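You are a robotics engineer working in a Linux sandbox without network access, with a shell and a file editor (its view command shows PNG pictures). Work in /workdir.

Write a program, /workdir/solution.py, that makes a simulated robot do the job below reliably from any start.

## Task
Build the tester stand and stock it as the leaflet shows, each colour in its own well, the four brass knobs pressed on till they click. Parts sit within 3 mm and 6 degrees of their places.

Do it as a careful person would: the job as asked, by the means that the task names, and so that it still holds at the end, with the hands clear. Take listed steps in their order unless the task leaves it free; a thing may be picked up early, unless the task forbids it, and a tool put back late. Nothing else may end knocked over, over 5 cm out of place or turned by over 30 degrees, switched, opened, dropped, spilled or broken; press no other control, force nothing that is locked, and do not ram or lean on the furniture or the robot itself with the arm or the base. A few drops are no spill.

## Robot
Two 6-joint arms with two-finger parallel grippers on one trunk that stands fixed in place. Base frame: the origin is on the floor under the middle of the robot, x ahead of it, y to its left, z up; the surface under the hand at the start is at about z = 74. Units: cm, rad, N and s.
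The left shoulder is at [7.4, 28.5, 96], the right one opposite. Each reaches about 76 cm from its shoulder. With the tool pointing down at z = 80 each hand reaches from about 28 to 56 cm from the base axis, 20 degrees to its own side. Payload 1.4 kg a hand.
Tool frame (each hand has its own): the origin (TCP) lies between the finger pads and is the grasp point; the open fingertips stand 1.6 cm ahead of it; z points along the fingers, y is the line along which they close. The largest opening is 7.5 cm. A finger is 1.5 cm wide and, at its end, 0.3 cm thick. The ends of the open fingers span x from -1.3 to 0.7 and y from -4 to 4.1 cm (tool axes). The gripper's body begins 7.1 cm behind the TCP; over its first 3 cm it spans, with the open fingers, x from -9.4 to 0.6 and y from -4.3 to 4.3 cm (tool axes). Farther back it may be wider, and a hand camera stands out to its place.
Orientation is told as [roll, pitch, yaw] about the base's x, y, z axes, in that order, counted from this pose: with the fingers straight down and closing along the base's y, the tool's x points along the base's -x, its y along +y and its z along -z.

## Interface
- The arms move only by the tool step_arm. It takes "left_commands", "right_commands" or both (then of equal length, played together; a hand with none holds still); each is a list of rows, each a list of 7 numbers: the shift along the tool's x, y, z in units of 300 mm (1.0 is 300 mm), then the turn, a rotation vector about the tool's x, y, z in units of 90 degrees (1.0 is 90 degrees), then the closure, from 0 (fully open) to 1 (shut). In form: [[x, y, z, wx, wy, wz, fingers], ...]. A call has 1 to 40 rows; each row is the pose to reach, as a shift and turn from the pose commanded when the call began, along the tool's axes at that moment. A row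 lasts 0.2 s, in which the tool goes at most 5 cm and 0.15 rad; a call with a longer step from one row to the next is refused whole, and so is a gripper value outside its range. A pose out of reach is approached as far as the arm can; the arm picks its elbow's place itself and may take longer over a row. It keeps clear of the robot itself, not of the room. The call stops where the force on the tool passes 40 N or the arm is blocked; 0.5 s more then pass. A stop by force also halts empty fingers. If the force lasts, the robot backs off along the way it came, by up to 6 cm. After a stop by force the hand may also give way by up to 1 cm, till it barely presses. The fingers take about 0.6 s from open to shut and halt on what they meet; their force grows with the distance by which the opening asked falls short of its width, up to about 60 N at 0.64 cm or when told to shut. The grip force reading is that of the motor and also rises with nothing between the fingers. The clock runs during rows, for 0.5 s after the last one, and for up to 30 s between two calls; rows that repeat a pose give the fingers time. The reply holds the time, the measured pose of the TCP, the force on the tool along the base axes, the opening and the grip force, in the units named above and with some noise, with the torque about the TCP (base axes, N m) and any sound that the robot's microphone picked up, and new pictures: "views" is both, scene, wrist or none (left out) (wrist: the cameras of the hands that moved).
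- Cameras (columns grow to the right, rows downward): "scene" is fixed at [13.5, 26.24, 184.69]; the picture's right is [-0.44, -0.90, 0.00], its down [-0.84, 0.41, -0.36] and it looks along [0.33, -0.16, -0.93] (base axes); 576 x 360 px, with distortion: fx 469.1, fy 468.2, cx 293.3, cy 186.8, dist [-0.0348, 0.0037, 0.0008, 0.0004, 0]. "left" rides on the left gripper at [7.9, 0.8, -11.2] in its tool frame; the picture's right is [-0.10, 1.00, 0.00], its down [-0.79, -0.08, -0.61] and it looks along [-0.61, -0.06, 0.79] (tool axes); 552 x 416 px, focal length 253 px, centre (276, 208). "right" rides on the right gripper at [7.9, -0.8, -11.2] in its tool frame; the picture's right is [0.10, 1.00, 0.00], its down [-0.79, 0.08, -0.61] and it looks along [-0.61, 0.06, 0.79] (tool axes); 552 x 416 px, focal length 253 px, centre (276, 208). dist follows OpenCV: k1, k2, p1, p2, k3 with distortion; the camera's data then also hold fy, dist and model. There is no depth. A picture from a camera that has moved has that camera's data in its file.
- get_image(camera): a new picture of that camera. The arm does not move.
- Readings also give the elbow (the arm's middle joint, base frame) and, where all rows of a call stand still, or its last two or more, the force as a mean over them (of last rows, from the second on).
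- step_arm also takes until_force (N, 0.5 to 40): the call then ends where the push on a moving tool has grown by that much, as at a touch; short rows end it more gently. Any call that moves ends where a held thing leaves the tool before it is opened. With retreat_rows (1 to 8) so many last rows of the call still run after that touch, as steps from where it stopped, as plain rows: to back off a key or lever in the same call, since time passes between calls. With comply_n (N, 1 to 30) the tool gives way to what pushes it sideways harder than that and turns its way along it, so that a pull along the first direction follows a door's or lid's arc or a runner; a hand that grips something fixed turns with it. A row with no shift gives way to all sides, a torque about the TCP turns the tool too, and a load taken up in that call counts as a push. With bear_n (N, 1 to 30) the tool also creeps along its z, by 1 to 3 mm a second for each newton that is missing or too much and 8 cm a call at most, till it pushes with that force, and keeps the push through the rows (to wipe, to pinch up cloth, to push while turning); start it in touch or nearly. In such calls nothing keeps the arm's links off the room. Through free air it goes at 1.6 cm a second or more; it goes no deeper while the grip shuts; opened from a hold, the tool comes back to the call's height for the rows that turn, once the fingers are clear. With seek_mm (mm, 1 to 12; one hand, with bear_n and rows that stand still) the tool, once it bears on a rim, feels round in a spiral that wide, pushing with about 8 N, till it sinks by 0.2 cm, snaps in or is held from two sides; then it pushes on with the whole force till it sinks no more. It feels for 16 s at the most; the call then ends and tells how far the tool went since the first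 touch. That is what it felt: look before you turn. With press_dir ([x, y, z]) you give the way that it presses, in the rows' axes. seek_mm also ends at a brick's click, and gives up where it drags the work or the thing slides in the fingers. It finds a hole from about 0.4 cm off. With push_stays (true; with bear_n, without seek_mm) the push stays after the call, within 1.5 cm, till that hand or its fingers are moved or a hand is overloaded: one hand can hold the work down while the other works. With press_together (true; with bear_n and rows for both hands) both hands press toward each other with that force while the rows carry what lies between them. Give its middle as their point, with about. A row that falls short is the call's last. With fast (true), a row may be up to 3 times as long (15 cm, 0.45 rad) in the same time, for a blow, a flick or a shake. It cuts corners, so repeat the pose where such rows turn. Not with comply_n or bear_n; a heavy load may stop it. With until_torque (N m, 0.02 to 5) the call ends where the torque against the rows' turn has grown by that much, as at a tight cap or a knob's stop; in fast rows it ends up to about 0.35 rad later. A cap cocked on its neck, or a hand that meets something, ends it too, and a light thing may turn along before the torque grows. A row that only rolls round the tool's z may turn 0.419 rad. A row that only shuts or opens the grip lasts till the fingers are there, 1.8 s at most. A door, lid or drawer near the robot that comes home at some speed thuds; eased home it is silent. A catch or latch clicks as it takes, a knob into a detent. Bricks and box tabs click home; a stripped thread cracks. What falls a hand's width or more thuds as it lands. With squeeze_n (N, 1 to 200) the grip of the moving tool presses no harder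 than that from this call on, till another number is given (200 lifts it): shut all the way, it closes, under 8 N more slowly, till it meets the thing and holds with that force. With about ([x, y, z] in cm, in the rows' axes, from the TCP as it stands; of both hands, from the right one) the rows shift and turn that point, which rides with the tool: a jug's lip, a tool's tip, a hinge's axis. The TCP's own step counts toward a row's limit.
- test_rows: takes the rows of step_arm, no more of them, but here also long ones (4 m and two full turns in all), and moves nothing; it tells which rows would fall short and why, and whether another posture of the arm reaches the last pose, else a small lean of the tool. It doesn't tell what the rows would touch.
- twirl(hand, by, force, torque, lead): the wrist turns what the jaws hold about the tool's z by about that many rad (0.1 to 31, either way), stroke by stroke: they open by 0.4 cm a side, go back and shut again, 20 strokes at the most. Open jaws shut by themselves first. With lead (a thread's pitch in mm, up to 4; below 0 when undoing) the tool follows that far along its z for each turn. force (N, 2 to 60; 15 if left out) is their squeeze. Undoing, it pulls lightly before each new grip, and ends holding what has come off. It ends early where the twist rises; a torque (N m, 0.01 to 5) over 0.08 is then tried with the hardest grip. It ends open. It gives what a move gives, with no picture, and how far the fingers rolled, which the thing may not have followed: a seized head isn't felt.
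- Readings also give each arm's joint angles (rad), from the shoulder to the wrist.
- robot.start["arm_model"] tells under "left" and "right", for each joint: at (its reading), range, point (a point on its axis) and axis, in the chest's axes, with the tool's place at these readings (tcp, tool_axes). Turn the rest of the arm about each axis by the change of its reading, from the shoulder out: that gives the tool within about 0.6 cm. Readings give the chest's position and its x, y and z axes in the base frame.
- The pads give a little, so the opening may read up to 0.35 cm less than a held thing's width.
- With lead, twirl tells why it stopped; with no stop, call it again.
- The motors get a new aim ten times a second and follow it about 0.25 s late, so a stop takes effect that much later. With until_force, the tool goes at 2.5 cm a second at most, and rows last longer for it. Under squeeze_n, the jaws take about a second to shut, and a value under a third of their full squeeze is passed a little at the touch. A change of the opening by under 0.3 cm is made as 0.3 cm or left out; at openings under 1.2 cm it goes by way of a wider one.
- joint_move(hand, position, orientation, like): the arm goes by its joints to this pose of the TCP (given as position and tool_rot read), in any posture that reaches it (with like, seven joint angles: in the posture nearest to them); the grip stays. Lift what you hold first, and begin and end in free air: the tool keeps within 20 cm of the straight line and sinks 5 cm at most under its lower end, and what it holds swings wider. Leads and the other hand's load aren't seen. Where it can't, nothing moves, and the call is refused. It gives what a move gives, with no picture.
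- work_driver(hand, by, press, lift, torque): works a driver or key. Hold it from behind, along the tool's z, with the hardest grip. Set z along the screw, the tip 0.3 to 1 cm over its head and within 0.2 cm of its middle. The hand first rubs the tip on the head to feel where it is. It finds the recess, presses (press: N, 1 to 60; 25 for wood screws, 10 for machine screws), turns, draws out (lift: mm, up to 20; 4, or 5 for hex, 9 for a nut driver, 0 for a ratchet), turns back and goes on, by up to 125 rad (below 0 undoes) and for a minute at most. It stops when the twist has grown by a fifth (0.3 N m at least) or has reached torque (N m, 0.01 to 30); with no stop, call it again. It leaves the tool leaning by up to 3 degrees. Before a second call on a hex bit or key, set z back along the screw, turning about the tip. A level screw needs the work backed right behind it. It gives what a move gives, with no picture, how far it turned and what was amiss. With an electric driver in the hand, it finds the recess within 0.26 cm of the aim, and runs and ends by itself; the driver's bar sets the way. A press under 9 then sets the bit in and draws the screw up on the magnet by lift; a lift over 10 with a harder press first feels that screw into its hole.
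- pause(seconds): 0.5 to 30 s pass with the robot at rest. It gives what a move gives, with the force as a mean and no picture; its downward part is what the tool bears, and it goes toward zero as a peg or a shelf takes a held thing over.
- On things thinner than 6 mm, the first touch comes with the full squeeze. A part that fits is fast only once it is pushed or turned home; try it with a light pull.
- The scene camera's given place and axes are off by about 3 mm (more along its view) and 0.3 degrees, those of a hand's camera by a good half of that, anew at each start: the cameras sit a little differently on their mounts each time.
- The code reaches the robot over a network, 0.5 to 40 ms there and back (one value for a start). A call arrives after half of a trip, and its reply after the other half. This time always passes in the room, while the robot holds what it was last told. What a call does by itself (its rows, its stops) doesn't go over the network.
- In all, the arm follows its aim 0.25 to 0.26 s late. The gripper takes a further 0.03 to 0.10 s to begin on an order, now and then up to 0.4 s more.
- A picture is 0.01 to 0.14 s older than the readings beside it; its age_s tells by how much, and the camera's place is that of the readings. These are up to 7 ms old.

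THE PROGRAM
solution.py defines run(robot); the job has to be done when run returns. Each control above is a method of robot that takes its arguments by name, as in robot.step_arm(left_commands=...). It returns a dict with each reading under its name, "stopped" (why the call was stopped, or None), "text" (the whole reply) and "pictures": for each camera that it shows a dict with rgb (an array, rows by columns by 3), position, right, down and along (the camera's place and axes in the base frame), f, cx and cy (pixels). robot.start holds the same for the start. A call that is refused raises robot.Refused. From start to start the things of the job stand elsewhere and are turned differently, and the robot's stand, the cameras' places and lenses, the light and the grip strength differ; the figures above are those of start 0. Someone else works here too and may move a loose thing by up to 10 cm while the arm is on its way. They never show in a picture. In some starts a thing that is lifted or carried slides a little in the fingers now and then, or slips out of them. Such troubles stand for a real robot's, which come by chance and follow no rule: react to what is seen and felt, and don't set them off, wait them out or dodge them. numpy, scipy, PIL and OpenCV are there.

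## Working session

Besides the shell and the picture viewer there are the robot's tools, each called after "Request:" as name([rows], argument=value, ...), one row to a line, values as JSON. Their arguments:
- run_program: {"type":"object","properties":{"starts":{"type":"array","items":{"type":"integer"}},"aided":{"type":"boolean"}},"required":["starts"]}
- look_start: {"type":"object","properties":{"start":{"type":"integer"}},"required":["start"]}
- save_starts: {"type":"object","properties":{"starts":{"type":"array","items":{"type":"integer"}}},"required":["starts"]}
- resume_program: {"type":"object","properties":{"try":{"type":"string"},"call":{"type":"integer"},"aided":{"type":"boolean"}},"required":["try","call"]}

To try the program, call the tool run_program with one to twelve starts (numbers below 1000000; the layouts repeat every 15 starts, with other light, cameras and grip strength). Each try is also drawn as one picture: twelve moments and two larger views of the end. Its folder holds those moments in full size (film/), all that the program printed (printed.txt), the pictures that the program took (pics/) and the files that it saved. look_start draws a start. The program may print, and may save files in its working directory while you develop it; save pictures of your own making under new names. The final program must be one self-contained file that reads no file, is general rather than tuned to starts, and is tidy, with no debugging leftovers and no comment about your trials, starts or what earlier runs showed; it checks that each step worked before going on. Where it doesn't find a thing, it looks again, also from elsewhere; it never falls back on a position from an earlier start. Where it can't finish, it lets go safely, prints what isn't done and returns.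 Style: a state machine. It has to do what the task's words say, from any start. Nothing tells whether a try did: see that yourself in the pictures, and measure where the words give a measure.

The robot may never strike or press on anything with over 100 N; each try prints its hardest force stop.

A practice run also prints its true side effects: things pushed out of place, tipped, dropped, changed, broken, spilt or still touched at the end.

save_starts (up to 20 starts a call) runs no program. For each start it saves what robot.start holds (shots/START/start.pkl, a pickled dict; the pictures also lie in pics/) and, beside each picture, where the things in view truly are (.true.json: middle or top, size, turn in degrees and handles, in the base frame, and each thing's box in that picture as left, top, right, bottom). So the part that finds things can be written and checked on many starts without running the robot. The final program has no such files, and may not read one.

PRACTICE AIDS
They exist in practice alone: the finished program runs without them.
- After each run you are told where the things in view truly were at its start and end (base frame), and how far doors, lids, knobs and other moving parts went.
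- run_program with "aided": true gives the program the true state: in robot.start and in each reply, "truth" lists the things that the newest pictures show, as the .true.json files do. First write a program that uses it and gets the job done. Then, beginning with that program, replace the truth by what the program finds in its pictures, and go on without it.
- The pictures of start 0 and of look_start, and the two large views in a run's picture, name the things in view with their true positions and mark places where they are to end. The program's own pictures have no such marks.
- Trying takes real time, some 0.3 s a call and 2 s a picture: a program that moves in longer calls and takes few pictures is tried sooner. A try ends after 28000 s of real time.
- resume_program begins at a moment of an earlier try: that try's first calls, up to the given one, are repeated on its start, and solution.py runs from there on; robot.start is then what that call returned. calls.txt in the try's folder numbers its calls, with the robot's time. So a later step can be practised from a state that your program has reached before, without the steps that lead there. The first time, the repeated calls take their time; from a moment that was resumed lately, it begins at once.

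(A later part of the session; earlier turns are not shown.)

Request:
run_program(starts=[51,52,53,54,55,56,57,58,59,60,61,62], aided=true)

```text
start 51: the program ran to its end; ended at 1403 s after 655 calls; force stops 0; side effects: none; picture: runs/034_start51/film.png
truly, at the start (base frame, cm): tester stand base middle [45.4, -2.8, 75.2], turned -91.0 degrees; stepped side panel middle [64.0, 20.0, 80.2], turned -91.0 degrees; stepped side panel middle [63.9, 14.5, 80.2], turned -91.0 degrees; plain shelf middle [35.9, 31.2, 74.7], turned -100.0 degrees; slotted shelf middle [51.8, 34.0, 74.7], turned -87.0 degrees; name board middle [62.6, 30.3, 80.6], turned -91.0 degrees; pink tester middle [47.0, -29.7, 78.1], turned 108.0 degrees; purple tester middle [33.3, -22.3, 78.1], turned -101.0 degrees; red tester middle [45.7, -38.5, 78.1], turned 172.0 degrees; green tester middle [33.6, -38.2, 78.1], turned -11.0 degrees; orange tester middle [40.7, -24.4, 78.1], turned 84.0 degrees; blue tester middle [40.0, -30.4, 78.1], turned -36.0 degrees; blotter holder middle [58.2, -26.8, 78.8], turned -79.0 degrees; blotter holder middle [59.0, -31.3, 78.8], turned -79.0 degrees; blotter holder middle [59.9, -35.7, 78.8], turned -79.0 degrees; blotter holder middle [60.8, -40.1, 78.8], turned -79.0 degrees
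truly, at the end (base frame, cm): tester stand base middle [45.4, -2.8, 75.2], turned -91.0 degrees; stepped side panel middle [48.7, 9.7, 80.4], turned -91.0 degrees; stepped side panel middle [48.2, -15.3, 80.4], turned -91.0 degrees; plain shelf middle [45.5, -2.8, 80.1], turned -91.0 degrees; slotted shelf middle [51.1, -2.8, 84.5], turned -91.0 degrees; name board middle [53.0, -2.8, 90.3], turned -91.0 degrees; pink tester middle [45.6, 4.2, 84.0], turned 133.0 degrees; purple tester middle [45.4, -2.8, 84.0], turned -100.0 degrees; red tester middle [45.3, -9.8, 84.0], turned -160.0 degrees; green tester middle [50.5, 4.3, 88.4], turned 84.0 degrees; orange tester middle [50.4, -2.7, 88.4], turned 95.0 degrees; blue tester middle [50.2, -9.8, 88.4], turned -33.0 degrees; blotter holder middle [38.6, -12.7, 79.4], turned -87.0 degrees; blotter holder middle [38.7, -8.7, 79.4], turned -91.0 degrees; blotter holder middle [38.7, -4.6, 79.4], turned -92.0 degrees; blotter holder middle [38.8, -0.7, 79.4], turned -90.0 degrees
The stand is built and stocked.

start 52: the program ran to its end; ended at 3335 s after 1322 calls; force stops 0; side effects: none; picture: runs/034_start52/film.png
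truly, at the start (base frame, cm): tester stand base middle [46.2, 0.6, 75.2], turned -95.0 degrees; stepped side panel middle [68.5, 28.6, 80.2], turned -93.0 degrees; stepped side panel middle [68.2, 23.1, 80.2], turned -93.0 degrees; plain shelf middle [36.3, 38.0, 74.7], turned -113.0 degrees; slotted shelf middle [54.2, 37.6, 74.7], turned -100.0 degrees; name board middle [67.5, 39.0, 80.6], turned -93.0 degrees; pink tester middle [47.4, -25.8, 78.1], turned 106.0 degrees; purple tester middle [34.4, -20.6, 78.1], turned -75.0 degrees; red tester middle [47.8, -31.9, 78.1], turned 162.0 degrees; green tester middle [29.2, -29.1, 78.1], turned 6.0 degrees; orange tester middle [43.6, -19.4, 78.1], turned 89.0 degrees; blue tester middle [41.7, -30.2, 78.1], turned -40.0 degrees; blotter holder middle [58.5, -20.5, 78.8], turned -81.0 degrees; blotter holder middle [59.2, -24.9, 78.8], turned -81.0 degrees; blotter holder middle [59.9, -29.4, 78.8], turned -81.0 degrees; blotter holder middle [60.6, -33.8, 78.8], turned -81.0 degrees
truly, at the end (base frame, cm): tester stand base middle [41.2, 1.3, 75.2], turned -97.0 degrees; stepped side panel middle [45.8, 13.3, 80.4], turned -97.0 degrees; stepped side panel middle [42.7, -11.5, 80.4], turned -97.0 degrees; plain shelf middle [41.3, 1.2, 80.1], turned -97.0 degrees; slotted shelf middle [46.9, 0.6, 84.5], turned -97.0 degrees; name board middle [48.8, 0.3, 90.3], turned -97.0 degrees; pink tester middle [42.3, 8.1, 84.0], turned 139.0 degrees; purple tester middle [41.4, 1.2, 84.0], turned -97.0 degrees; red tester middle [40.4, -5.7, 84.0], turned 170.0 degrees; green tester middle [47.1, 7.5, 88.4], turned 43.0 degrees; orange tester middle [46.2, 0.6, 88.4], turned 73.0 degrees; blue tester middle [45.3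, -6.3, 88.4], turned -39.0 degrees; blotter holder middle [33.4, -7.8, 79.4], turned -95.0 degrees; blotter holder middle [33.9, -3.8, 79.4], turned -97.0 degrees; blotter holder middle [34.4, 0.1, 79.4], turned -97.0 degrees; blotter holder middle [34.9, 4.1, 79.4], turned -97.0 degrees
Not done: putting back the rack.

start 53: the program ran to its end; ended at 1531 s after 728 calls; force stops 0; side effects: none; picture: runs/034_start53/film.png
truly, at the start (base frame, cm): tester stand base middle [47.0, -8.1, 75.2], turned -87.0 degrees; stepped side panel middle [65.0, 20.3, 80.2], turned -77.0 degrees; stepped side panel middle [66.3, 14.9, 80.2], turned -77.0 degrees; plain shelf middle [34.5, 26.2, 74.7], turned -99.0 degrees; slotted shelf middle [48.3, 27.9, 74.7], turned -91.0 degrees; name board middle [61.3, 30.0, 80.6], turned -77.0 degrees; pink tester middle [48.9, -35.4, 78.1], turned 99.0 degrees; purple tester middle [32.1, -23.4, 78.1], turned -58.0 degrees; red tester middle [48.7, -41.5, 78.1], turned -162.0 degrees; green tester middle [28.0, -32.1, 78.1], turned 39.0 degrees; orange tester middle [41.7, -28.1, 78.1], turned 82.0 degrees; blue tester middle [39.5, -35.4, 78.1], turned -34.0 degrees; blotter holder middle [62.3, -29.3, 78.8], turned -85.0 degrees; blotter holder middle [62.6, -33.8, 78.8], turned -85.0 degrees; blotter holder middle [63.0, -38.2, 78.8], turned -85.0 degrees; blotter holder middle [63.4, -42.7, 78.8], turned -85.0 degrees
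truly, at the end (base frame, cm): tester stand base middle [47.0, -8.1, 75.2], turned -87.0 degrees; stepped side panel middle [49.3, 4.6, 80.4], turned -87.0 degrees; stepped side panel middle [50.7, -20.4, 80.4], turned -87.0 degrees; plain shelf middle [47.1, -8.1, 80.1], turned -87.0 degrees; slotted shelf middle [52.7, -7.8, 84.5], turned -87.0 degrees; name board middle [54.6, -7.6, 90.3], turned -87.0 degrees; pink tester middle [46.7, -1.2, 84.0], turned 135.0 degrees; purple tester middle [47.1, -8.1, 84.0], turned -125.0 degrees; red tester middle [47.5, -15.1, 84.0], turned -128.0 degrees; green tester middle [51.7, -0.9, 88.4], turned 95.0 degrees; orange tester middle [52.0, -7.9, 88.4], turned 75.0 degrees; blue tester middle [52.3, -14.8, 88.4], turned -32.0 degrees; blotter holder middle [41.0, -18.5, 79.4], turned -87.0 degrees; blotter holder middle [40.7, -14.5, 79.4], turned -85.0 degrees; blotter holder middle [40.5, -10.5, 79.4], turned -85.0 degrees; blotter holder middle [40.3, -6.5, 79.4], turned -87.0 degrees
The stand is built and stocked.

start 54: the program ran to its end; ended at 1608 s after 762 calls; force stops 0; side effects: none; picture: runs/034_start54/film.png
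truly, at the start (base frame, cm): tester stand base middle [45.5, -4.2, 75.2], turned -93.0 degrees; stepped side panel middle [65.5, 22.8, 80.2], turned -89.0 degrees; stepped side panel middle [65.7, 17.3, 80.2], turned -89.0 degrees; plain shelf middle [34.5, 32.1, 74.7], turned -110.0 degrees; slotted shelf middle [51.6, 28.2, 74.7], turned -80.0 degrees; name board middle [63.8, 33.1, 80.6], turned -89.0 degrees; pink tester middle [46.8, -30.0, 78.1], turned 112.0 degrees; purple tester middle [35.2, -24.7, 78.1], turned -90.0 degrees; red tester middle [47.8, -37.7, 78.1], turned 161.0 degrees; green tester middle [40.7, -36.6, 78.1], turned 7.0 degrees; orange tester middle [47.6, -23.9, 78.1], turned 50.0 degrees; blue tester middle [29.3, -19.4, 78.1], turned -74.0 degrees; blotter holder middle [61.6, -28.5, 78.8], turned -102.0 degrees; blotter holder middle [60.6, -32.9, 78.8], turned -102.0 degrees; blotter holder middle [59.7, -37.4, 78.8], turned -102.0 degrees; blotter holder middle [58.8, -41.8, 78.8], turned -102.0 degrees
truly, at the end (base frame, cm): tester stand base middle [45.5, -4.2, 75.2], turned -93.0 degrees; stepped side panel middle [49.3, 8.1, 80.4], turned -93.0 degrees; stepped side panel middle [47.8, -16.8, 80.4], turned -93.0 degrees; plain shelf middle [45.6, -4.2, 80.1], turned -93.0 degrees; slotted shelf middle [51.3, -4.6, 84.5], turned -93.0 degrees; name board middle [53.2, -4.7, 90.3], turned -93.0 degrees; pink tester middle [46.0, 2.7, 84.0], turned 137.0 degrees; purple tester middle [45.6, -4.3, 84.0], turned -102.0 degrees; red tester middle [45.2, -11.2, 84.0], turned -175.0 degrees; green tester middle [50.9, 2.5, 88.4], turned 54.0 degrees; orange tester middle [50.6, -4.5, 88.4], turned 47.0 degrees; blue tester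 middle [50.2, -11.5, 88.4], turned -18.0 degrees; blotter holder middle [38.4, -13.8, 79.4], turned -92.0 degrees; blotter holder middle [38.6, -9.8, 79.4], turned -93.0 degrees; blotter holder middle [38.8, -5.8, 79.4], turned -92.0 degrees; blotter holder middle [39.0, -1.9, 79.4], turned -94.0 degrees
The stand is built and stocked.

start 55: the program ran to its end; ended at 1612 s after 760 calls; force stops 0; side effects: none; picture: runs/034_start55/film.png
truly, at the start (base frame, cm): tester stand base middle [47.6, -3.8, 75.2], turned -96.0 degrees; stepped side panel middle [72.5, 19.9, 80.2], turned -88.0 degrees; stepped side panel middle [72.6, 14.4, 80.2], turned -88.0 degrees; plain shelf middle [37.0, 30.0, 74.7], turned -72.0 degrees; slotted shelf middle [55.8, 31.8, 74.7], turned -98.0 degrees; name board middle [70.6, 30.1, 80.6], turned -88.0 degrees; pink tester middle [47.8, -31.6, 78.1], turned 116.0 degrees; purple tester middle [31.0, -20.9, 78.1], turned -73.0 degrees; red tester middle [34.0, -38.6, 78.1], turned 168.0 degrees; green tester middle [31.6, -32.3, 78.1], turned -2.0 degrees; orange tester middle [43.8, -23.8, 78.1], turned 37.0 degrees; blue tester middle [41.0, -33.9, 78.1], turned -35.0 degrees; blotter holder middle [59.6, -24.1, 78.8], turned -84.0 degrees; blotter holder middle [60.1, -28.6, 78.8], turned -84.0 degrees; blotter holder middle [60.6, -33.1, 78.8], turned -84.0 degrees; blotter holder middle [61.1, -37.5, 78.8], turned -84.0 degrees
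truly, at the end (base frame, cm): tester stand base middle [45.3, -4.3, 75.2], turned -84.0 degrees; stepped side panel middle [47.1, 8.4, 80.4], turned -84.0 degrees; stepped side panel middle [49.6, -16.5, 80.4], turned -84.0 degrees; plain shelf middle [45.4, -4.3, 80.1], turned -84.0 degrees; slotted shelf middle [51.1, -3.7, 84.5], turned -84.0 degrees; name board middle [53.0, -3.6, 90.3], turned -84.0 degrees; pink tester middle [44.7, 2.6, 84.0], turned 153.0 degrees; purple tester middle [45.4, -4.3, 84.0], turned -48.0 degrees; red tester middle [46.1, -11.3, 84.0], turned -135.0 degrees; green tester middle [49.6, 3.1, 88.4], turned 93.0 degrees; orange tester middle [50.4, -3.8, 88.4], turned 29.0 degrees; blue tester middle [51.1, -10.7, 88.4], turned -20.0 degrees; blotter holder middle [39.8, -14.9, 79.4], turned -84.0 degrees; blotter holder middle [39.4, -11.0, 79.4], turned -84.0 degrees; blotter holder middle [39.0, -7.0, 79.4], turned -87.0 degrees; blotter holder middle [38.6, -3.0, 79.4], turned -85.0 degrees
The stand is built and stocked.

start 56: the program ran to its end; ended at 1555 s after 749 calls; force stops 0; side effects: none; picture: runs/034_start56/film.png
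truly, at the start (base frame, cm): tester stand base middle [51.4, -8.1, 75.2], turned -94.0 degrees; stepped side panel middle [66.8, 18.0, 80.2], turned -87.0 degrees; stepped side panel middle [67.1, 12.5, 80.2], turned -87.0 degrees; plain shelf middle [31.0, 23.4, 74.7], turned -107.0 degrees; slotted shelf middle [49.6, 26.6, 74.7], turned -87.0 degrees; name board middle [64.7, 28.2, 80.6], turned -87.0 degrees; pink tester middle [46.4, -35.6, 78.1], turned 120.0 degrees; purple tester middle [36.9, -30.2, 78.1], turned -89.0 degrees; red tester middle [50.3, -46.6, 78.1], turned 180.0 degrees; green tester middle [30.0, -31.1, 78.1], turned 16.0 degrees; orange tester middle [48.6, -29.1, 78.1], turned 81.0 degrees; blue tester middle [27.3, -23.1, 78.1], turned -3.0 degrees; blotter holder middle [62.9, -33.3, 78.8], turned -97.0 degrees; blotter holder middle [62.4, -37.8, 78.8], turned -97.0 degrees; blotter holder middle [61.8, -42.2, 78.8], turned -97.0 degrees; blotter holder middle [61.3, -46.7, 78.8], turned -97.0 degrees
truly, at the end (base frame, cm): tester stand base middle [49.5, -9.2, 75.2], turned -73.0 degrees; stepped side panel middle [48.8, 3.7, 80.4], turned -73.0 degrees; stepped side panel middle [56.1, -20.3, 80.4], turned -73.0 degrees; plain shelf middle [49.7, -9.2, 80.1], turned -73.0 degrees; slotted shelf middle [55.0, -7.5, 84.5], turned -73.0 degrees; name board middle [56.8, -6.9, 90.3], turned -73.0 degrees; pink tester middle [47.7, -2.5, 84.0], turned 142.0 degrees; purple tester middle [49.6, -9.2, 84.0], turned -59.0 degrees; red tester middle [51.7, -15.9, 84.0], turned -146.0 degrees; green tester middle [52.2, -1.0, 88.4], turned -66.0 degrees; orange tester middle [54.3, -7.7, 88.4], turned 108.0 degrees; blue tester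 middle [56.4, -14.4, 88.4], turned 84.0 degrees; blotter holder middle [46.1, -20.7, 79.4], turned -73.0 degrees; blotter holder middle [45.0, -16.9, 79.4], turned -72.0 degrees; blotter holder middle [43.8, -13.1, 79.4], turned -74.0 degrees; blotter holder middle [42.7, -9.2, 79.4], turned -73.0 degrees
The stand is built and stocked.

start 57: the program ran to its end; ended at 1719 s after 819 calls; force stops 0; side effects: none; picture: runs/034_start57/film.png
truly, at the start (base frame, cm): tester stand base middle [45.1, -3.2, 75.2], turned -100.0 degrees; stepped side panel middle [69.5, 22.2, 80.2], turned -86.0 degrees; stepped side panel middle [69.8, 16.7, 80.2], turned -86.0 degrees; plain shelf middle [35.6, 29.8, 74.7], turned -116.0 degrees; slotted shelf middle [50.3, 31.7, 74.7], turned -86.0 degrees; name board middle [67.4, 32.4, 80.6], turned -86.0 degrees; pink tester middle [46.5, -31.8, 78.1], turned 97.0 degrees; purple tester middle [33.7, -23.7, 78.1], turned -104.0 degrees; red tester middle [48.6, -36.6, 78.1], turned -179.0 degrees; green tester middle [30.3, -29.6, 78.1], turned 33.0 degrees; orange tester middle [42.4, -23.7, 78.1], turned 60.0 degrees; blue tester middle [40.7, -29.6, 78.1], turned -33.0 degrees; blotter holder middle [61.8, -26.8, 78.8], turned -104.0 degrees; blotter holder middle [60.7, -31.2, 78.8], turned -104.0 degrees; blotter holder middle [59.6, -35.6, 78.8], turned -104.0 degrees; blotter holder middle [58.5, -39.9, 78.8], turned -104.0 degrees
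truly, at the end (base frame, cm): tester stand base middle [42.4, -3.1, 75.2], turned -92.0 degrees; stepped side panel middle [45.9, 9.3, 80.4], turned -92.0 degrees; stepped side panel middle [45.1, -15.7, 80.4], turned -92.0 degrees; plain shelf middle [42.6, -3.2, 80.1], turned -92.0 degrees; slotted shelf middle [48.2, -3.3, 84.5], turned -92.0 degrees; name board middle [50.1, -3.4, 90.3], turned -92.0 degrees; pink tester middle [42.8, 3.8, 84.0], turned 140.0 degrees; purple tester middle [42.5, -3.2, 84.0], turned -82.0 degrees; red tester middle [42.3, -10.1, 84.0], turned -157.0 degrees; green tester middle [47.8, 3.7, 88.4], turned 76.0 degrees; orange tester middle [47.5, -3.3, 88.4], turned 57.0 degrees; blue tester middle [47.2, -10.4, 88.4], turned -32.0 degrees; blotter holder middle [35.5, -12.9, 79.4], turned -91.0 degrees; blotter holder middle [35.6, -8.9, 79.4], turned -91.0 degrees; blotter holder middle [35.8, -4.9, 79.4], turned -90.0 degrees; blotter holder middle [36.0, -0.9, 79.4], turned -92.0 degrees
The stand is built and stocked.

start 58: the program ran to its end; ended at 1526 s after 720 calls; force stops 0; side effects: none; picture: runs/034_start58/film.png
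truly, at the start (base frame, cm): tester stand base middle [48.3, -9.6, 75.2], turned -92.0 degrees; stepped side panel middle [66.3, 19.4, 80.2], turned -69.0 degrees; stepped side panel middle [68.3, 14.3, 80.2], turned -69.0 degrees; plain shelf middle [37.5, 26.0, 74.7], turned -103.0 degrees; slotted shelf middle [49.1, 24.5, 74.7], turned -90.0 degrees; name board middle [61.2, 28.5, 80.6], turned -69.0 degrees; pink tester middle [49.0, -35.7, 78.1], turned 89.0 degrees; purple tester middle [30.2, -28.3, 78.1], turned -87.0 degrees; red tester middle [46.4, -40.9, 78.1], turned 169.0 degrees; green tester middle [32.6, -33.5, 78.1], turned -27.0 degrees; orange tester middle [50.0, -29.7, 78.1], turned 72.0 degrees; blue tester middle [40.6, -37.3, 78.1], turned -60.0 degrees; blotter holder middle [62.6, -31.8, 78.8], turned -99.0 degrees; blotter holder middle [62.0, -36.3, 78.8], turned -99.0 degrees; blotter holder middle [61.3, -40.7, 78.8], turned -99.0 degrees; blotter holder middle [60.6, -45.2, 78.8], turned -99.0 degrees
truly, at the end (base frame, cm): tester stand base middle [47.7, -10.3, 75.2], turned -81.0 degrees; stepped side panel middle [48.8, 2.5, 80.4], turned -81.0 degrees; stepped side panel middle [52.5, -22.2, 80.4], turned -81.0 degrees; plain shelf middle [47.7, -10.3, 80.1], turned -81.0 degrees; slotted shelf middle [53.3, -9.4, 84.5], turned -81.0 degrees; name board middle [55.2, -9.1, 90.3], turned -81.0 degrees; pink tester middle [46.7, -3.4, 84.0], turned 109.0 degrees; purple tester middle [47.7, -10.3, 84.0], turned -158.0 degrees; red tester middle [48.7, -17.2, 84.0], turned -156.0 degrees; green tester middle [51.5, -2.6, 88.4], turned 62.0 degrees; orange tester middle [52.5, -9.5, 88.4], turned 83.0 degrees; blue tester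 middle [53.6, -16.4, 88.4], turned -32.0 degrees; blotter holder middle [42.7, -21.2, 79.4], turned -81.0 degrees; blotter holder middle [42.1, -17.2, 79.4], turned -80.0 degrees; blotter holder middle [41.5, -13.3, 79.4], turned -80.0 degrees; blotter holder middle [40.9, -9.3, 79.4], turned -81.0 degrees
The stand is built and stocked.

start 59: the program ran to its end; ended at 1615 s after 776 calls; force stops 0; side effects: none; picture: runs/034_start59/film.png
truly, at the start (base frame, cm): tester stand base middle [51.9, 1.6, 75.2], turned -78.0 degrees; stepped side panel middle [67.3, 30.7, 80.2], turned -68.0 degrees; stepped side panel middle [69.4, 25.6, 80.2], turned -68.0 degrees; plain shelf middle [31.7, 29.2, 74.7], turned -83.0 degrees; slotted shelf middle [48.7, 37.1, 74.7], turned -91.0 degrees; name board middle [62.0, 39.7, 80.6], turned -68.0 degrees; pink tester middle [46.0, -25.5, 78.1], turned 111.0 degrees; purple tester middle [32.5, -20.4, 78.1], turned -86.0 degrees; red tester middle [46.5, -33.5, 78.1], turned 156.0 degrees; green tester middle [30.9, -29.2, 78.1], turned 28.0 degrees; orange tester middle [46.0, -19.5, 78.1], turned 57.0 degrees; blue tester middle [38.9, -19.4, 78.1], turned -72.0 degrees; blotter holder middle [57.0, -22.2, 78.8], turned -82.0 degrees; blotter holder middle [57.6, -26.6, 78.8], turned -82.0 degrees; blotter holder middle [58.2, -31.1, 78.8], turned -82.0 degrees; blotter holder middle [58.8, -35.5, 78.8], turned -82.0 degrees
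truly, at the end (base frame, cm): tester stand base middle [51.9, 1.6, 75.2], turned -78.0 degrees; stepped side panel middle [52.3, 14.5, 80.4], turned -78.0 degrees; stepped side panel middle [57.4, -10.0, 80.4], turned -78.0 degrees; plain shelf middle [52.0, 1.6, 80.1], turned -78.0 degrees; slotted shelf middle [57.5, 2.8, 84.5], turned -78.0 degrees; name board middle [59.3, 3.1, 90.3], turned -78.0 degrees; pink tester middle [50.5, 8.5, 84.0], turned 144.0 degrees; purple tester middle [51.9, 1.6, 84.0], turned -51.0 degrees; red tester middle [53.4, -5.2, 84.0], turned -171.0 degrees; green tester middle [55.4, 9.5, 88.4], turned 87.0 degrees; orange tester middle [56.8, 2.6, 88.4], turned 51.0 degrees; blue tester middle [58.3, -4.2, 88.4], turned -100.0 degrees; blotter holder middle [47.5, -9.5, 79.4], turned -78.0 degrees; blotter holder middle [46.7, -5.6, 79.4], turned -77.0 degrees; blotter holder middle [45.8, -1.7, 79.4], turned -78.0 degrees; blotter holder middle [45.0, 2.2, 79.4], turned -80.0 degrees
The stand is built and stocked.

start 60: the program ran to its end; ended at 1808 s after 845 calls; force stops 0; side effects: none; picture: runs/034_start60/film.png
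truly, at the start (base frame, cm): tester stand base middle [49.2, 1.0, 75.2], turned -96.0 degrees; stepped side panel middle [67.6, 29.9, 80.2], turned -75.0 degrees; stepped side panel middle [69.1, 24.6, 80.2], turned -75.0 degrees; plain shelf middle [32.0, 34.4, 74.7], turned -88.0 degrees; slotted shelf middle [52.0, 38.5, 74.7], turned -90.0 degrees; name board middle [63.4, 39.4, 80.6], turned -75.0 degrees; pink tester middle [46.4, -25.6, 78.1], turned 110.0 degrees; purple tester middle [37.1, -19.7, 78.1], turned -57.0 degrees; red tester middle [45.3, -32.1, 78.1], turned 172.0 degrees; green tester middle [37.8, -32.4, 78.1], turned 36.0 degrees; orange tester middle [48.3, -19.7, 78.1], turned 53.0 degrees; blue tester middle [36.7, -25.5, 78.1], turned -30.0 degrees; blotter holder middle [58.7, -21.5, 78.8], turned -91.0 degrees; blotter holder middle [58.6, -26.0, 78.8], turned -91.0 degrees; blotter holder middle [58.6, -30.5, 78.8], turned -91.0 degrees; blotter holder middle [58.5, -35.0, 78.8], turned -91.0 degrees
truly, at the end (base frame, cm): tester stand base middle [46.4, 2.5, 75.2], turned -93.0 degrees; stepped side panel middle [50.1, 14.8, 80.4], turned -93.0 degrees; stepped side panel middle [48.7, -10.1, 80.4], turned -93.0 degrees; plain shelf middle [46.5, 2.5, 80.1], turned -93.0 degrees; slotted shelf middle [52.1, 2.2, 84.5], turned -93.0 degrees; name board middle [54.0, 2.1, 90.3], turned -93.0 degrees; pink tester middle [46.8, 9.5, 84.0], turned 145.0 degrees; purple tester middle [46.4, 2.5, 84.0], turned -47.0 degrees; red tester middle [46.1, -4.5, 84.0], turned -170.0 degrees; green tester middle [51.8, 9.3, 88.4], turned 110.0 degrees; orange tester middle [51.4, 2.3, 88.4], turned 50.0 degrees; blue tester middle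 [51.0, -4.7, 88.4], turned -75.0 degrees; blotter holder middle [39.2, -7.1, 79.4], turned -92.0 degrees; blotter holder middle [39.4, -3.1, 79.4], turned -92.0 degrees; blotter holder middle [39.6, 0.9, 79.4], turned -92.0 degrees; blotter holder middle [39.9, 4.9, 79.4], turned -93.0 degrees
The stand is built and stocked.

start 61: the program ran to its end; ended at 1805 s after 886 calls; force stops 0; side effects: none; picture: runs/034_start61/film.png
truly, at the start (base frame, cm): tester stand base middle [49.9, -9.6, 75.2], turned -90.0 degrees; stepped side panel middle [62.5, 21.3, 80.2], turned -102.0 degrees; stepped side panel middle [61.4, 15.9, 80.2], turned -102.0 degrees; plain shelf middle [33.6, 26.1, 74.7], turned -63.0 degrees; slotted shelf middle [49.3, 24.5, 74.7], turned -86.0 degrees; name board middle [63.1, 31.6, 80.6], turned -102.0 degrees; pink tester middle [47.2, -36.9, 78.1], turned 98.0 degrees; purple tester middle [36.3, -21.9, 78.1], turned -87.0 degrees; red tester middle [49.5, -45.6, 78.1], turned 176.0 degrees; green tester middle [32.5, -34.5, 78.1], turned 31.0 degrees; orange tester middle [34.0, -28.7, 78.1], turned 46.0 degrees; blue tester middle [27.1, -23.9, 78.1], turned -60.0 degrees; blotter holder middle [61.9, -33.2, 78.8], turned -100.0 degrees; blotter holder middle [61.2, -37.6, 78.8], turned -100.0 degrees; blotter holder middle [60.4, -42.0, 78.8], turned -100.0 degrees; blotter holder middle [59.6, -46.5, 78.8], turned -100.0 degrees
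truly, at the end (base frame, cm): tester stand base middle [51.2, -11.4, 75.2], turned -70.0 degrees; stepped side panel middle [49.8, 1.4, 80.4], turned -70.0 degrees; stepped side panel middle [58.4, -22.1, 80.4], turned -70.0 degrees; plain shelf middle [51.3, -11.4, 80.1], turned -70.0 degrees; slotted shelf middle [56.5, -9.4, 84.5], turned -70.0 degrees; name board middle [58.3, -8.8, 90.3], turned -70.0 degrees; pink tester middle [48.8, -4.8, 84.0], turned 127.0 degrees; purple tester middle [51.2, -11.4, 84.0], turned -79.0 degrees; red tester middle [53.6, -18.0, 84.0], turned -154.0 degrees; green tester middle [53.4, -3.1, 88.4], turned -1.0 degrees; orange tester middle [55.8, -9.6, 88.4], turned 127.0 degrees; blue tester middle [58.3, -16.2, 88.4], turned -131.0 degrees; blotter holder middle [48.4, -23.0, 79.4], turned -70.0 degrees; blotter holder middle [47.1, -19.3, 79.4], turned -69.0 degrees; blotter holder middle [45.7, -15.5, 79.4], turned -69.0 degrees; blotter holder middle [44.3, -11.7, 79.4], turned -68.0 degrees
The stand is built and stocked.

start 62: the program ran to its end; ended at 1467 s after 708 calls; force stops 0; side effects: none; picture: runs/034_start62/film.png
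truly, at the start (base frame, cm): tester stand base middle [46.2, 0.9, 75.2], turned -83.0 degrees; stepped side panel middle [63.9, 29.4, 80.2], turned -79.0 degrees; stepped side panel middle [65.0, 24.0, 80.2], turned -79.0 degrees; plain shelf middle [28.4, 34.0, 74.7], turned -118.0 degrees; slotted shelf middle [49.0, 36.6, 74.7], turned -90.0 degrees; name board middle [60.5, 39.2, 80.6], turned -79.0 degrees; pink tester middle [48.1, -25.4, 78.1], turned 112.0 degrees; purple tester middle [33.4, -20.3, 78.1], turned -86.0 degrees; red tester middle [51.2, -36.9, 78.1], turned -168.0 degrees; green tester middle [29.4, -32.5, 78.1], turned -13.0 degrees; orange tester middle [48.1, -19.2, 78.1], turned 75.0 degrees; blue tester middle [41.6, -22.1, 78.1], turned -40.0 degrees; blotter holder middle [61.4, -21.6, 78.8], turned -87.0 degrees; blotter holder middle [61.6, -26.1, 78.8], turned -87.0 degrees; blotter holder middle [61.9, -30.6, 78.8], turned -87.0 degrees; blotter holder middle [62.2, -35.1, 78.8], turned -87.0 degrees
truly, at the end (base frame, cm): tester stand base middle [46.2, 0.9, 75.2], turned -83.0 degrees; stepped side panel middle [47.8, 13.7, 80.4], turned -83.0 degrees; stepped side panel middle [50.7, -11.2, 80.4], turned -83.0 degrees; plain shelf middle [46.3, 0.9, 80.1], turned -83.0 degrees; slotted shelf middle [51.9, 1.6, 84.5], turned -83.0 degrees; name board middle [53.8, 1.8, 90.3], turned -83.0 degrees; pink tester middle [45.5, 7.8, 84.0], turned 151.0 degrees; purple tester middle [46.2, 0.9, 84.0], turned -118.0 degrees; red tester middle [47.0, -6.0, 84.0], turned -139.0 degrees; green tester middle [50.4, 8.4, 88.4], turned 41.0 degrees; orange tester middle [51.2, 1.5, 88.4], turned 65.0 degrees; blue tester middle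 [52.0, -5.4, 88.4], turned -49.0 degrees; blotter holder middle [40.8, -9.8, 79.4], turned -82.0 degrees; blotter holder middle [40.4, -5.9, 79.4], turned -83.0 degrees; blotter holder middle [39.9, -1.8, 79.4], turned -84.0 degrees; blotter holder middle [39.4, 2.1, 79.4], turned -83.0 degrees
The stand is built and stocked.
```

```bash
cd /workdir && python3 dev/B.py 034 | sed 's/ | /\n/g' | awk '/^034/{printf "\n%s: ",$1} /!|<|shove|end/{printf "%s | ", $0}'; echo; python3 dev/fin.py 034
```

```text
034_start51: 034_start51 c24 side pa l1.5/50 !c35 right arm fell short. | c294 name bo l4.8/28 shove rack [-20. -0.3 0. 0. 0. 14. ] | c637  == end c655 t1403 | 
034_start52: c121 slotted l0.0/15 shove base [-64.7 -6.2 0. -0. 0. -6. ] | c289 name bo l4.5/52 shove rack [-37.1 -17.1 -0. 0. -0. 38. ] | c312 name bo l2.2/55 !c313 no clear way for left arm | c355 green t l1.3/49 shove rack [ 21.6 -34.1 -0. 0. 0. -38.7] !c358 no clear way for left arm | c364 green t l1.5/49 shove rack [ 21.6 -33.8 -0. 0. 0. -38.7] !c367 no clear way for left arm | c373 green t l1.5/49 shove rack [ 21.8 -33.7 0. -0. -0. -38.7] !c376 no clear way for left arm | c382 green t l1.5/49 shove rack [ 21.7 -33.6 0. -0. -0. -38.7] !c385 no clear way for left arm | c391 green t l1.5/49 shove rack [ 21.8 -33.6 0. -0. -0. -38.7] !c394 no clear way for left arm | c400 green t l1.4/49 shove rack [ 21.8 -33.6 0. -0. -0. -38.7] !c403 no clear way for left arm | c439 orange  l1.5/49 shove rack [ 21.9 -33.6 0. -0. -0. -38.7] !c442 no clear way for left arm | c448 orange  l1.5/49 shove rack [ 21.8 -33.5 0. -0. -0. -38.7] !c451 no clear way for left arm | c457 orange  l1.5/49 shove rack [ 21.8 -33.4 0. -0. -0. -38.7] !c460 no clear way for left arm | c466 orange  l1.5/49 shove rack [ 21.7 -33.3 0. -0. -0. -38.7] !c469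 no clear way for left arm | c475 orange  l1.5/49 shove rack [ 21.7 -33.3 0. -0. -0. -38.7] !c478 no clear way for left arm | c484 orange  l1.5/49 shove rack [ 21.7 -33.2 0. -0. -0. -38.7] !c487 no clear way for left arm | c516 blue te l1.5/49 shove rack [ 21.5 -33.3 0. -0. -0. -38.6] !c519 no clear way for left arm | c525 blue te l1.5/49 shove rack [ 21.5 -33.2 0. -0. -0. -38.6] !c528 no clear way for left arm | c534 blue te l1.5/49 shove rack [ 21.5 -33.1 0. -0. -0. -38.6] !c537 no clear way for left arm | c543 blue te l1.5/49 shove rack [ 21.5 -33.1 0. -0. -0. -38.6] !c546 no clear way for left arm | c552 blue te l1.5/49 shove rack [ 21.5 -33.1 0. -0. -0. -38.7] !c555 no clear way for left arm | c561 blue te l1.5/49 shove rack [ 21.6 -33. 0. -0. -0. -38.7] !c564 no clear way for left arm | c598 pink te l1.6/49 shove rack [ 21.6 -33.1 0. -0. -0. -38.6] !c601 no clear way for left arm | c607 pink te l1.6/49 shove rack [ 21.6 -33.1 0. -0. -0. -38.6] !c610 no clear way for left arm | c616 pink te l1.6/49 shove rack [ 21.6 -33.1 0. -0. -0. -38.6] !c619 no clear way for left arm | c625 pink te l1.6/49 shove rack [ 21.6 -33.1 0. -0. -0. -38.6] !c628 no clear way for left arm | c634 pink te l1.5/49 shove rack [ 21.6 -33.1 0. -0. -0. -38.6] !c637 no clear way for left arm | c643 pink te l1.6/49 shove rack [ 21.6 -33.1 0. -0. -0. -38.6] !c646 no clear way for left arm | c678 purple  l1.5/49 shove rack [ 21.4 -32.9 0. -0. -0. -38.6] !c681 no clear way for left arm | c687 purple  l1.5/49 shove rack [ 21.5 -33.1 0. -0. -0. -38.6] !c690 no clear way for left arm | c696 purple  l1.6/49 shove rack [ 21.5 -33.1 0. -0. -0. -38.6] !c699 no clear way for left arm | c705 purple  l1.6/49 shove rack [ 21.5 -33. 0. -0. -0. -38.6] !c708 no clear way for left arm | c714 purple  l1.6/49 shove rack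 [ 21.5 -32.9 0. -0. -0. -38.6] !c717 no clear way for left arm | c723 purple  l1.6/49 shove rack [ 21.4 -32.9 0. -0. -0. -38.6] !c726 no clear way for left arm | c758 red tes l1.5/49 shove rack [ 21.2 -32.9 0. -0. -0. -38.6] !c761 no clear way for left arm | c767 red tes l1.6/49 shove rack [ 21.3 -32.8 0. -0. -0. -38.6] !c770 no clear way for left arm | c776 red tes l1.6/49 shove rack [ 21.4 -32.8 0. -0. -0. -38.6] !c779 no clear way for left arm | c785 red tes l1.5/49 shove rack [ 21.4 -32.7 0. -0. -0. -38.6] !c788 no clear way for left arm | c794 red tes l1.5/49 shove rack [ 21.4 -32.8 0. -0. -0. -38.6] !c797 no clear way for left arm | c803 red tes l1.5/49 shove rack [ 21.4 -32.7 0. -0. -0. -38.6] !c806 no clear way for left arm | c838 blotter l1.5/49 shove rack [ 21.4 -32.8 0. -0. -0. -38.6] !c841 no clear way for left arm | c847 blotter l1.6/49 shove rack [ 21.4 -32.8 0. -0. -0. -38.6] !c850 no clear way for left arm | c856 blotter l1.6/49 shove rack [ 21.4 -32.6 0. -0. -0. -38.6] !c859 no clear way for left arm | c865 blotter l1.6/49 shove rack [ 21.5 -32.5 0. -0. -0. -38.6] !c868 no clear way for left arm | c874 blotter l1.5/49 shove rack [ 21.4 -32.4 0. -0. -0. -38.6] !c877 no clear way for left arm | c883 blotter l1.5/49 shove rack [ 21.4 -32.4 0. -0. -0. -38.6] !c886 no clear way for left arm | c918 blotter l1.5/49 shove rack [ 21.4 -32.3 0. -0. -0. -38.6] !c921 no clear way for left arm | c927 blotter l1.5/49 shove rack [ 21.4 -32.3 0. -0. -0. -38.6] !c930 no clear way for left arm | c936 blotter l1.5/49 shove rack [ 21.4 -32.4 0. -0. -0. -38.6] !c939 no clear way for left arm | c945 blotter l1.5/49 shove rack [ 21.4 -32.6 0. -0. -0. -38.6] !c948 no clear way for left arm | c954 blotter l1.5/49 shove rack [ 21.4 -32.6 0. -0. -0. -38.6] !c957 no clear way for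 left arm | c963 blotter l1.5/49 shove rack [ 21.5 -32.6 0. -0. -0. -38.6] !c966 no clear way for left arm | c1001 blotter l1.6/49 shove rack [ 21.4 -32.6 0. -0. -0. -38.6] !c1004 no clear way for left arm | c1010 blotter l1.6/49 shove rack [ 21.4 -32.7 0. -0. -0. -38.6] !c1013 no clear way for left arm | c1019 blotter l1.5/49 shove rack [ 21.4 -32.7 0. -0. -0. -38.6] !c1022 no clear way for left arm | c1028 blotter l1.5/49 shove rack [ 21.4 -32.7 0. -0. -0. -38.6] !c1031 no clear way for left arm | c1037 blotter l1.5/49 shove rack [ 21.4 -32.7 0. -0. -0. -38.6] !c1040 no clear way for left arm | c1046 blotter l1.5/49 shove rack [ 21.4 -32.6 0. -0. -0. -38.6] !c1049 no clear way for left arm | c1055 blotter r0.2/25.~~~ !c1077 blotter holder didn't go in. | c1098 blotter l1.5/49 shove rack [ 21.3 -32.5 0. -0. -0. -38.6] !c1101 no clear way for left arm | c1107 blotter l1.5/49 shove rack [ 21.3 -32.5 0. -0. -0. -38.6] !c1110 no clear way for left arm | c1116 blotter l1.5/49 shove rack [ 21.3 -32.5 0. -0. -0. -38.6] !c1119 no clear way for left arm | c1125 blotter l1.5/49 shove rack [ 21.3 -32.5 0. -0. -0. -38.6] !c1128 no clear way for left arm | c1134 blotter l1.5/49 shove rack [ 21.3 -32.4 0. -0. -0. -38.6] !c1137 no clear way for left arm | c1143 blotter l1.6/49 shove rack [ 21.3 -32.4 0. -0. -0. -38.6] !c1146 no clear way for left arm | c1180 jar l1.5/49 shove rack [ 21.2 -32.6 0. -0. -0. -38.6] !c1183 no clear way for left arm | c1189 jar l1.5/49 shove rack [ 21.3 -32.6 0. -0. -0. -38.6] !c1192 no clear way for left arm | c1198 jar l1.5/49 shove rack [ 21.2 -32.6 0. -0. -0. -38.6] !c1201 no clear way for left arm | c1207 jar l1.5/49 shove rack [ 21.3 -32.8 0. -0. -0. -38.6] !c1210 no clear way for left arm | c1216 jar l1.5/49 shove rack [ 21.4 -32.9 0. -0. -0. -38.6]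 !c1219 no clear way for left arm | c1225 jar l1.5/49 shove rack [ 21.4 -32.8 0. -0. -0. -38.6] !c1228 no clear way for left arm | c1260  l1.5/49 shove rack [ 21.3 -32.8 0. -0. -0. -38.6] !c1263 no clear way for left arm | c1269  l1.5/49 shove rack [ 21.3 -32.8 0. -0. -0. -38.6] !c1272 no clear way for left arm | c1278  l1.5/49 shove rack [ 21.3 -32.9 0. -0. -0. -38.6] !c1281 no clear way for left arm | c1287  l1.5/49 shove rack [ 21.4 -32.9 0. -0. -0. -38.6] !c1290 no clear way for left arm | c1296  l1.5/49 shove rack [ 21.4 -32.9 0. -0. -0. -38.6] !c1299 no clear way for left arm | c1305  l1.5/49 shove rack [ 21.4 -32.8 0. -0. -0. -38.6] !c1308 no clear way for left arm | c1314  == end c1322 t3335 | 
034_start53: c275 knob r0.1/25...~~~ !c308 knob didn't go in. | c330 name bo l2.4/52 shove rack [ 0. 0. -0. 0. -0. 14.] | c699  == end c728 t1531 | 
start51 side p 1/0 1/0 | plain  1/0 | slotte 1/0 | name b 2/0 | holder 0/0 0/0 1/0 0/0 | jar - | tester 2/0 2/0 1/0 1/0 2/0 1/0 | knob - - - -
start52 side p 1/0 1/0 | plain  1/0 | slotte 0/0 | name b 1/0 | holder 0/0 1/0 0/0 0/0 | jar - | tester 1/0 1/0 1/0 2/0 1/0 1/0 | knob - - - -
start53 side p 1/0 1/0 | plain  1/0 | slotte 0/0 | name b 1/0 | holder 1/0 1/0 1/0 1/0 | jar - | tester 1/0 1/0 1/0 1/0 1/0 0/0 | knob - - - -
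start54 side p 2/0 1/0 | plain  1/0 | slotte 1/0 | name b 1/0 | holder 0/0 0/0 1/0 0/0 | jar - | tester 0/0 1/0 1/0 1/0 1/0 1/0 | knob - - - -
start55 side p 1/0 1/0 | plain  1/0 | slotte 1/0 | name b 1/0 | holder 0/0 1/0 1/0 1/0 | jar - | tester 1/0 1/0 1/0 1/0 1/0 1/0 | knob - - - -
start56 side p 1/0 1/0 | plain  1/0 | slotte 0/0 | name b 1/0 | holder 0/0 1/0 1/0 1/0 | jar - | tester 1/0 0/0 0/0 1/0 1/0 1/0 | knob - - - -
start57 side p 1/0 1/0 | plain  1/0 | slotte 1/0 | name b 1/0 | holder 1/0 0/0 1/0 1/0 | jar - | tester 1/0 1/0 1/0 1/0 1/0 0/0 | knob - - - -
start58 side p 1/0 1/0 | plain  2/0 | slotte 1/0 | name b 1/0 | holder 0/0 1/0 0/0 1/0 | jar - | tester 1/0 2/0 2/0 1/0 2/0 2/0 | knob - - - -
start59 side p 1/0 0/0 | plain  1/0 | slotte 0/0 | name b 1/0 | holder 1/0 0/0 1/0 0/0 | jar - | tester 0/0 1/0 0/0 1/0 2/0 1/0 | knob - - - -
start60 side p 1/0 1/0 | plain  1/0 | slotte 0/0 | name b 1/0 | holder 1/0 1/0 1/0 1/0 | jar - | tester 1/0 1/0 1/0 1/0 2/0 1/0 | knob - - - -
start61 side p 1/0 1/0 | plain  1/0 | slotte 1/0 | name b 1/0 | holder 1/0 1/0 0/0 1/0 | jar - | tester 1/0 1/0 1/0 1/0 2/0 2/0 | knob - - - -
start62 side p 1/0 1/0 | plain  1/0 | slotte 0/0 | name b 1/0 | holder 1/0 0/0 1/0 0/0 | jar - | tester 1/0 0/0 1/0 1/0 2/0 2/0 | knob - - - -Traceback (most recent call last):
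  File "/workdir/dev/B.py", line 11, in <module>
    elif ' cost ' in l: w=l.split(); cur+=f" {w[0][0]}{w[2]}/{re.search(r'pitch (\d+)',l)[1]}"+(' shove '+re.sub(r'\s+',' ',l.split('shove')[1].strip()) if 'shove' in l else '')
                                                              ~~~~~~~~~~~~~~~~~~~~~~~~~~~^^^
TypeError: 'NoneType' object is not subscriptable
```

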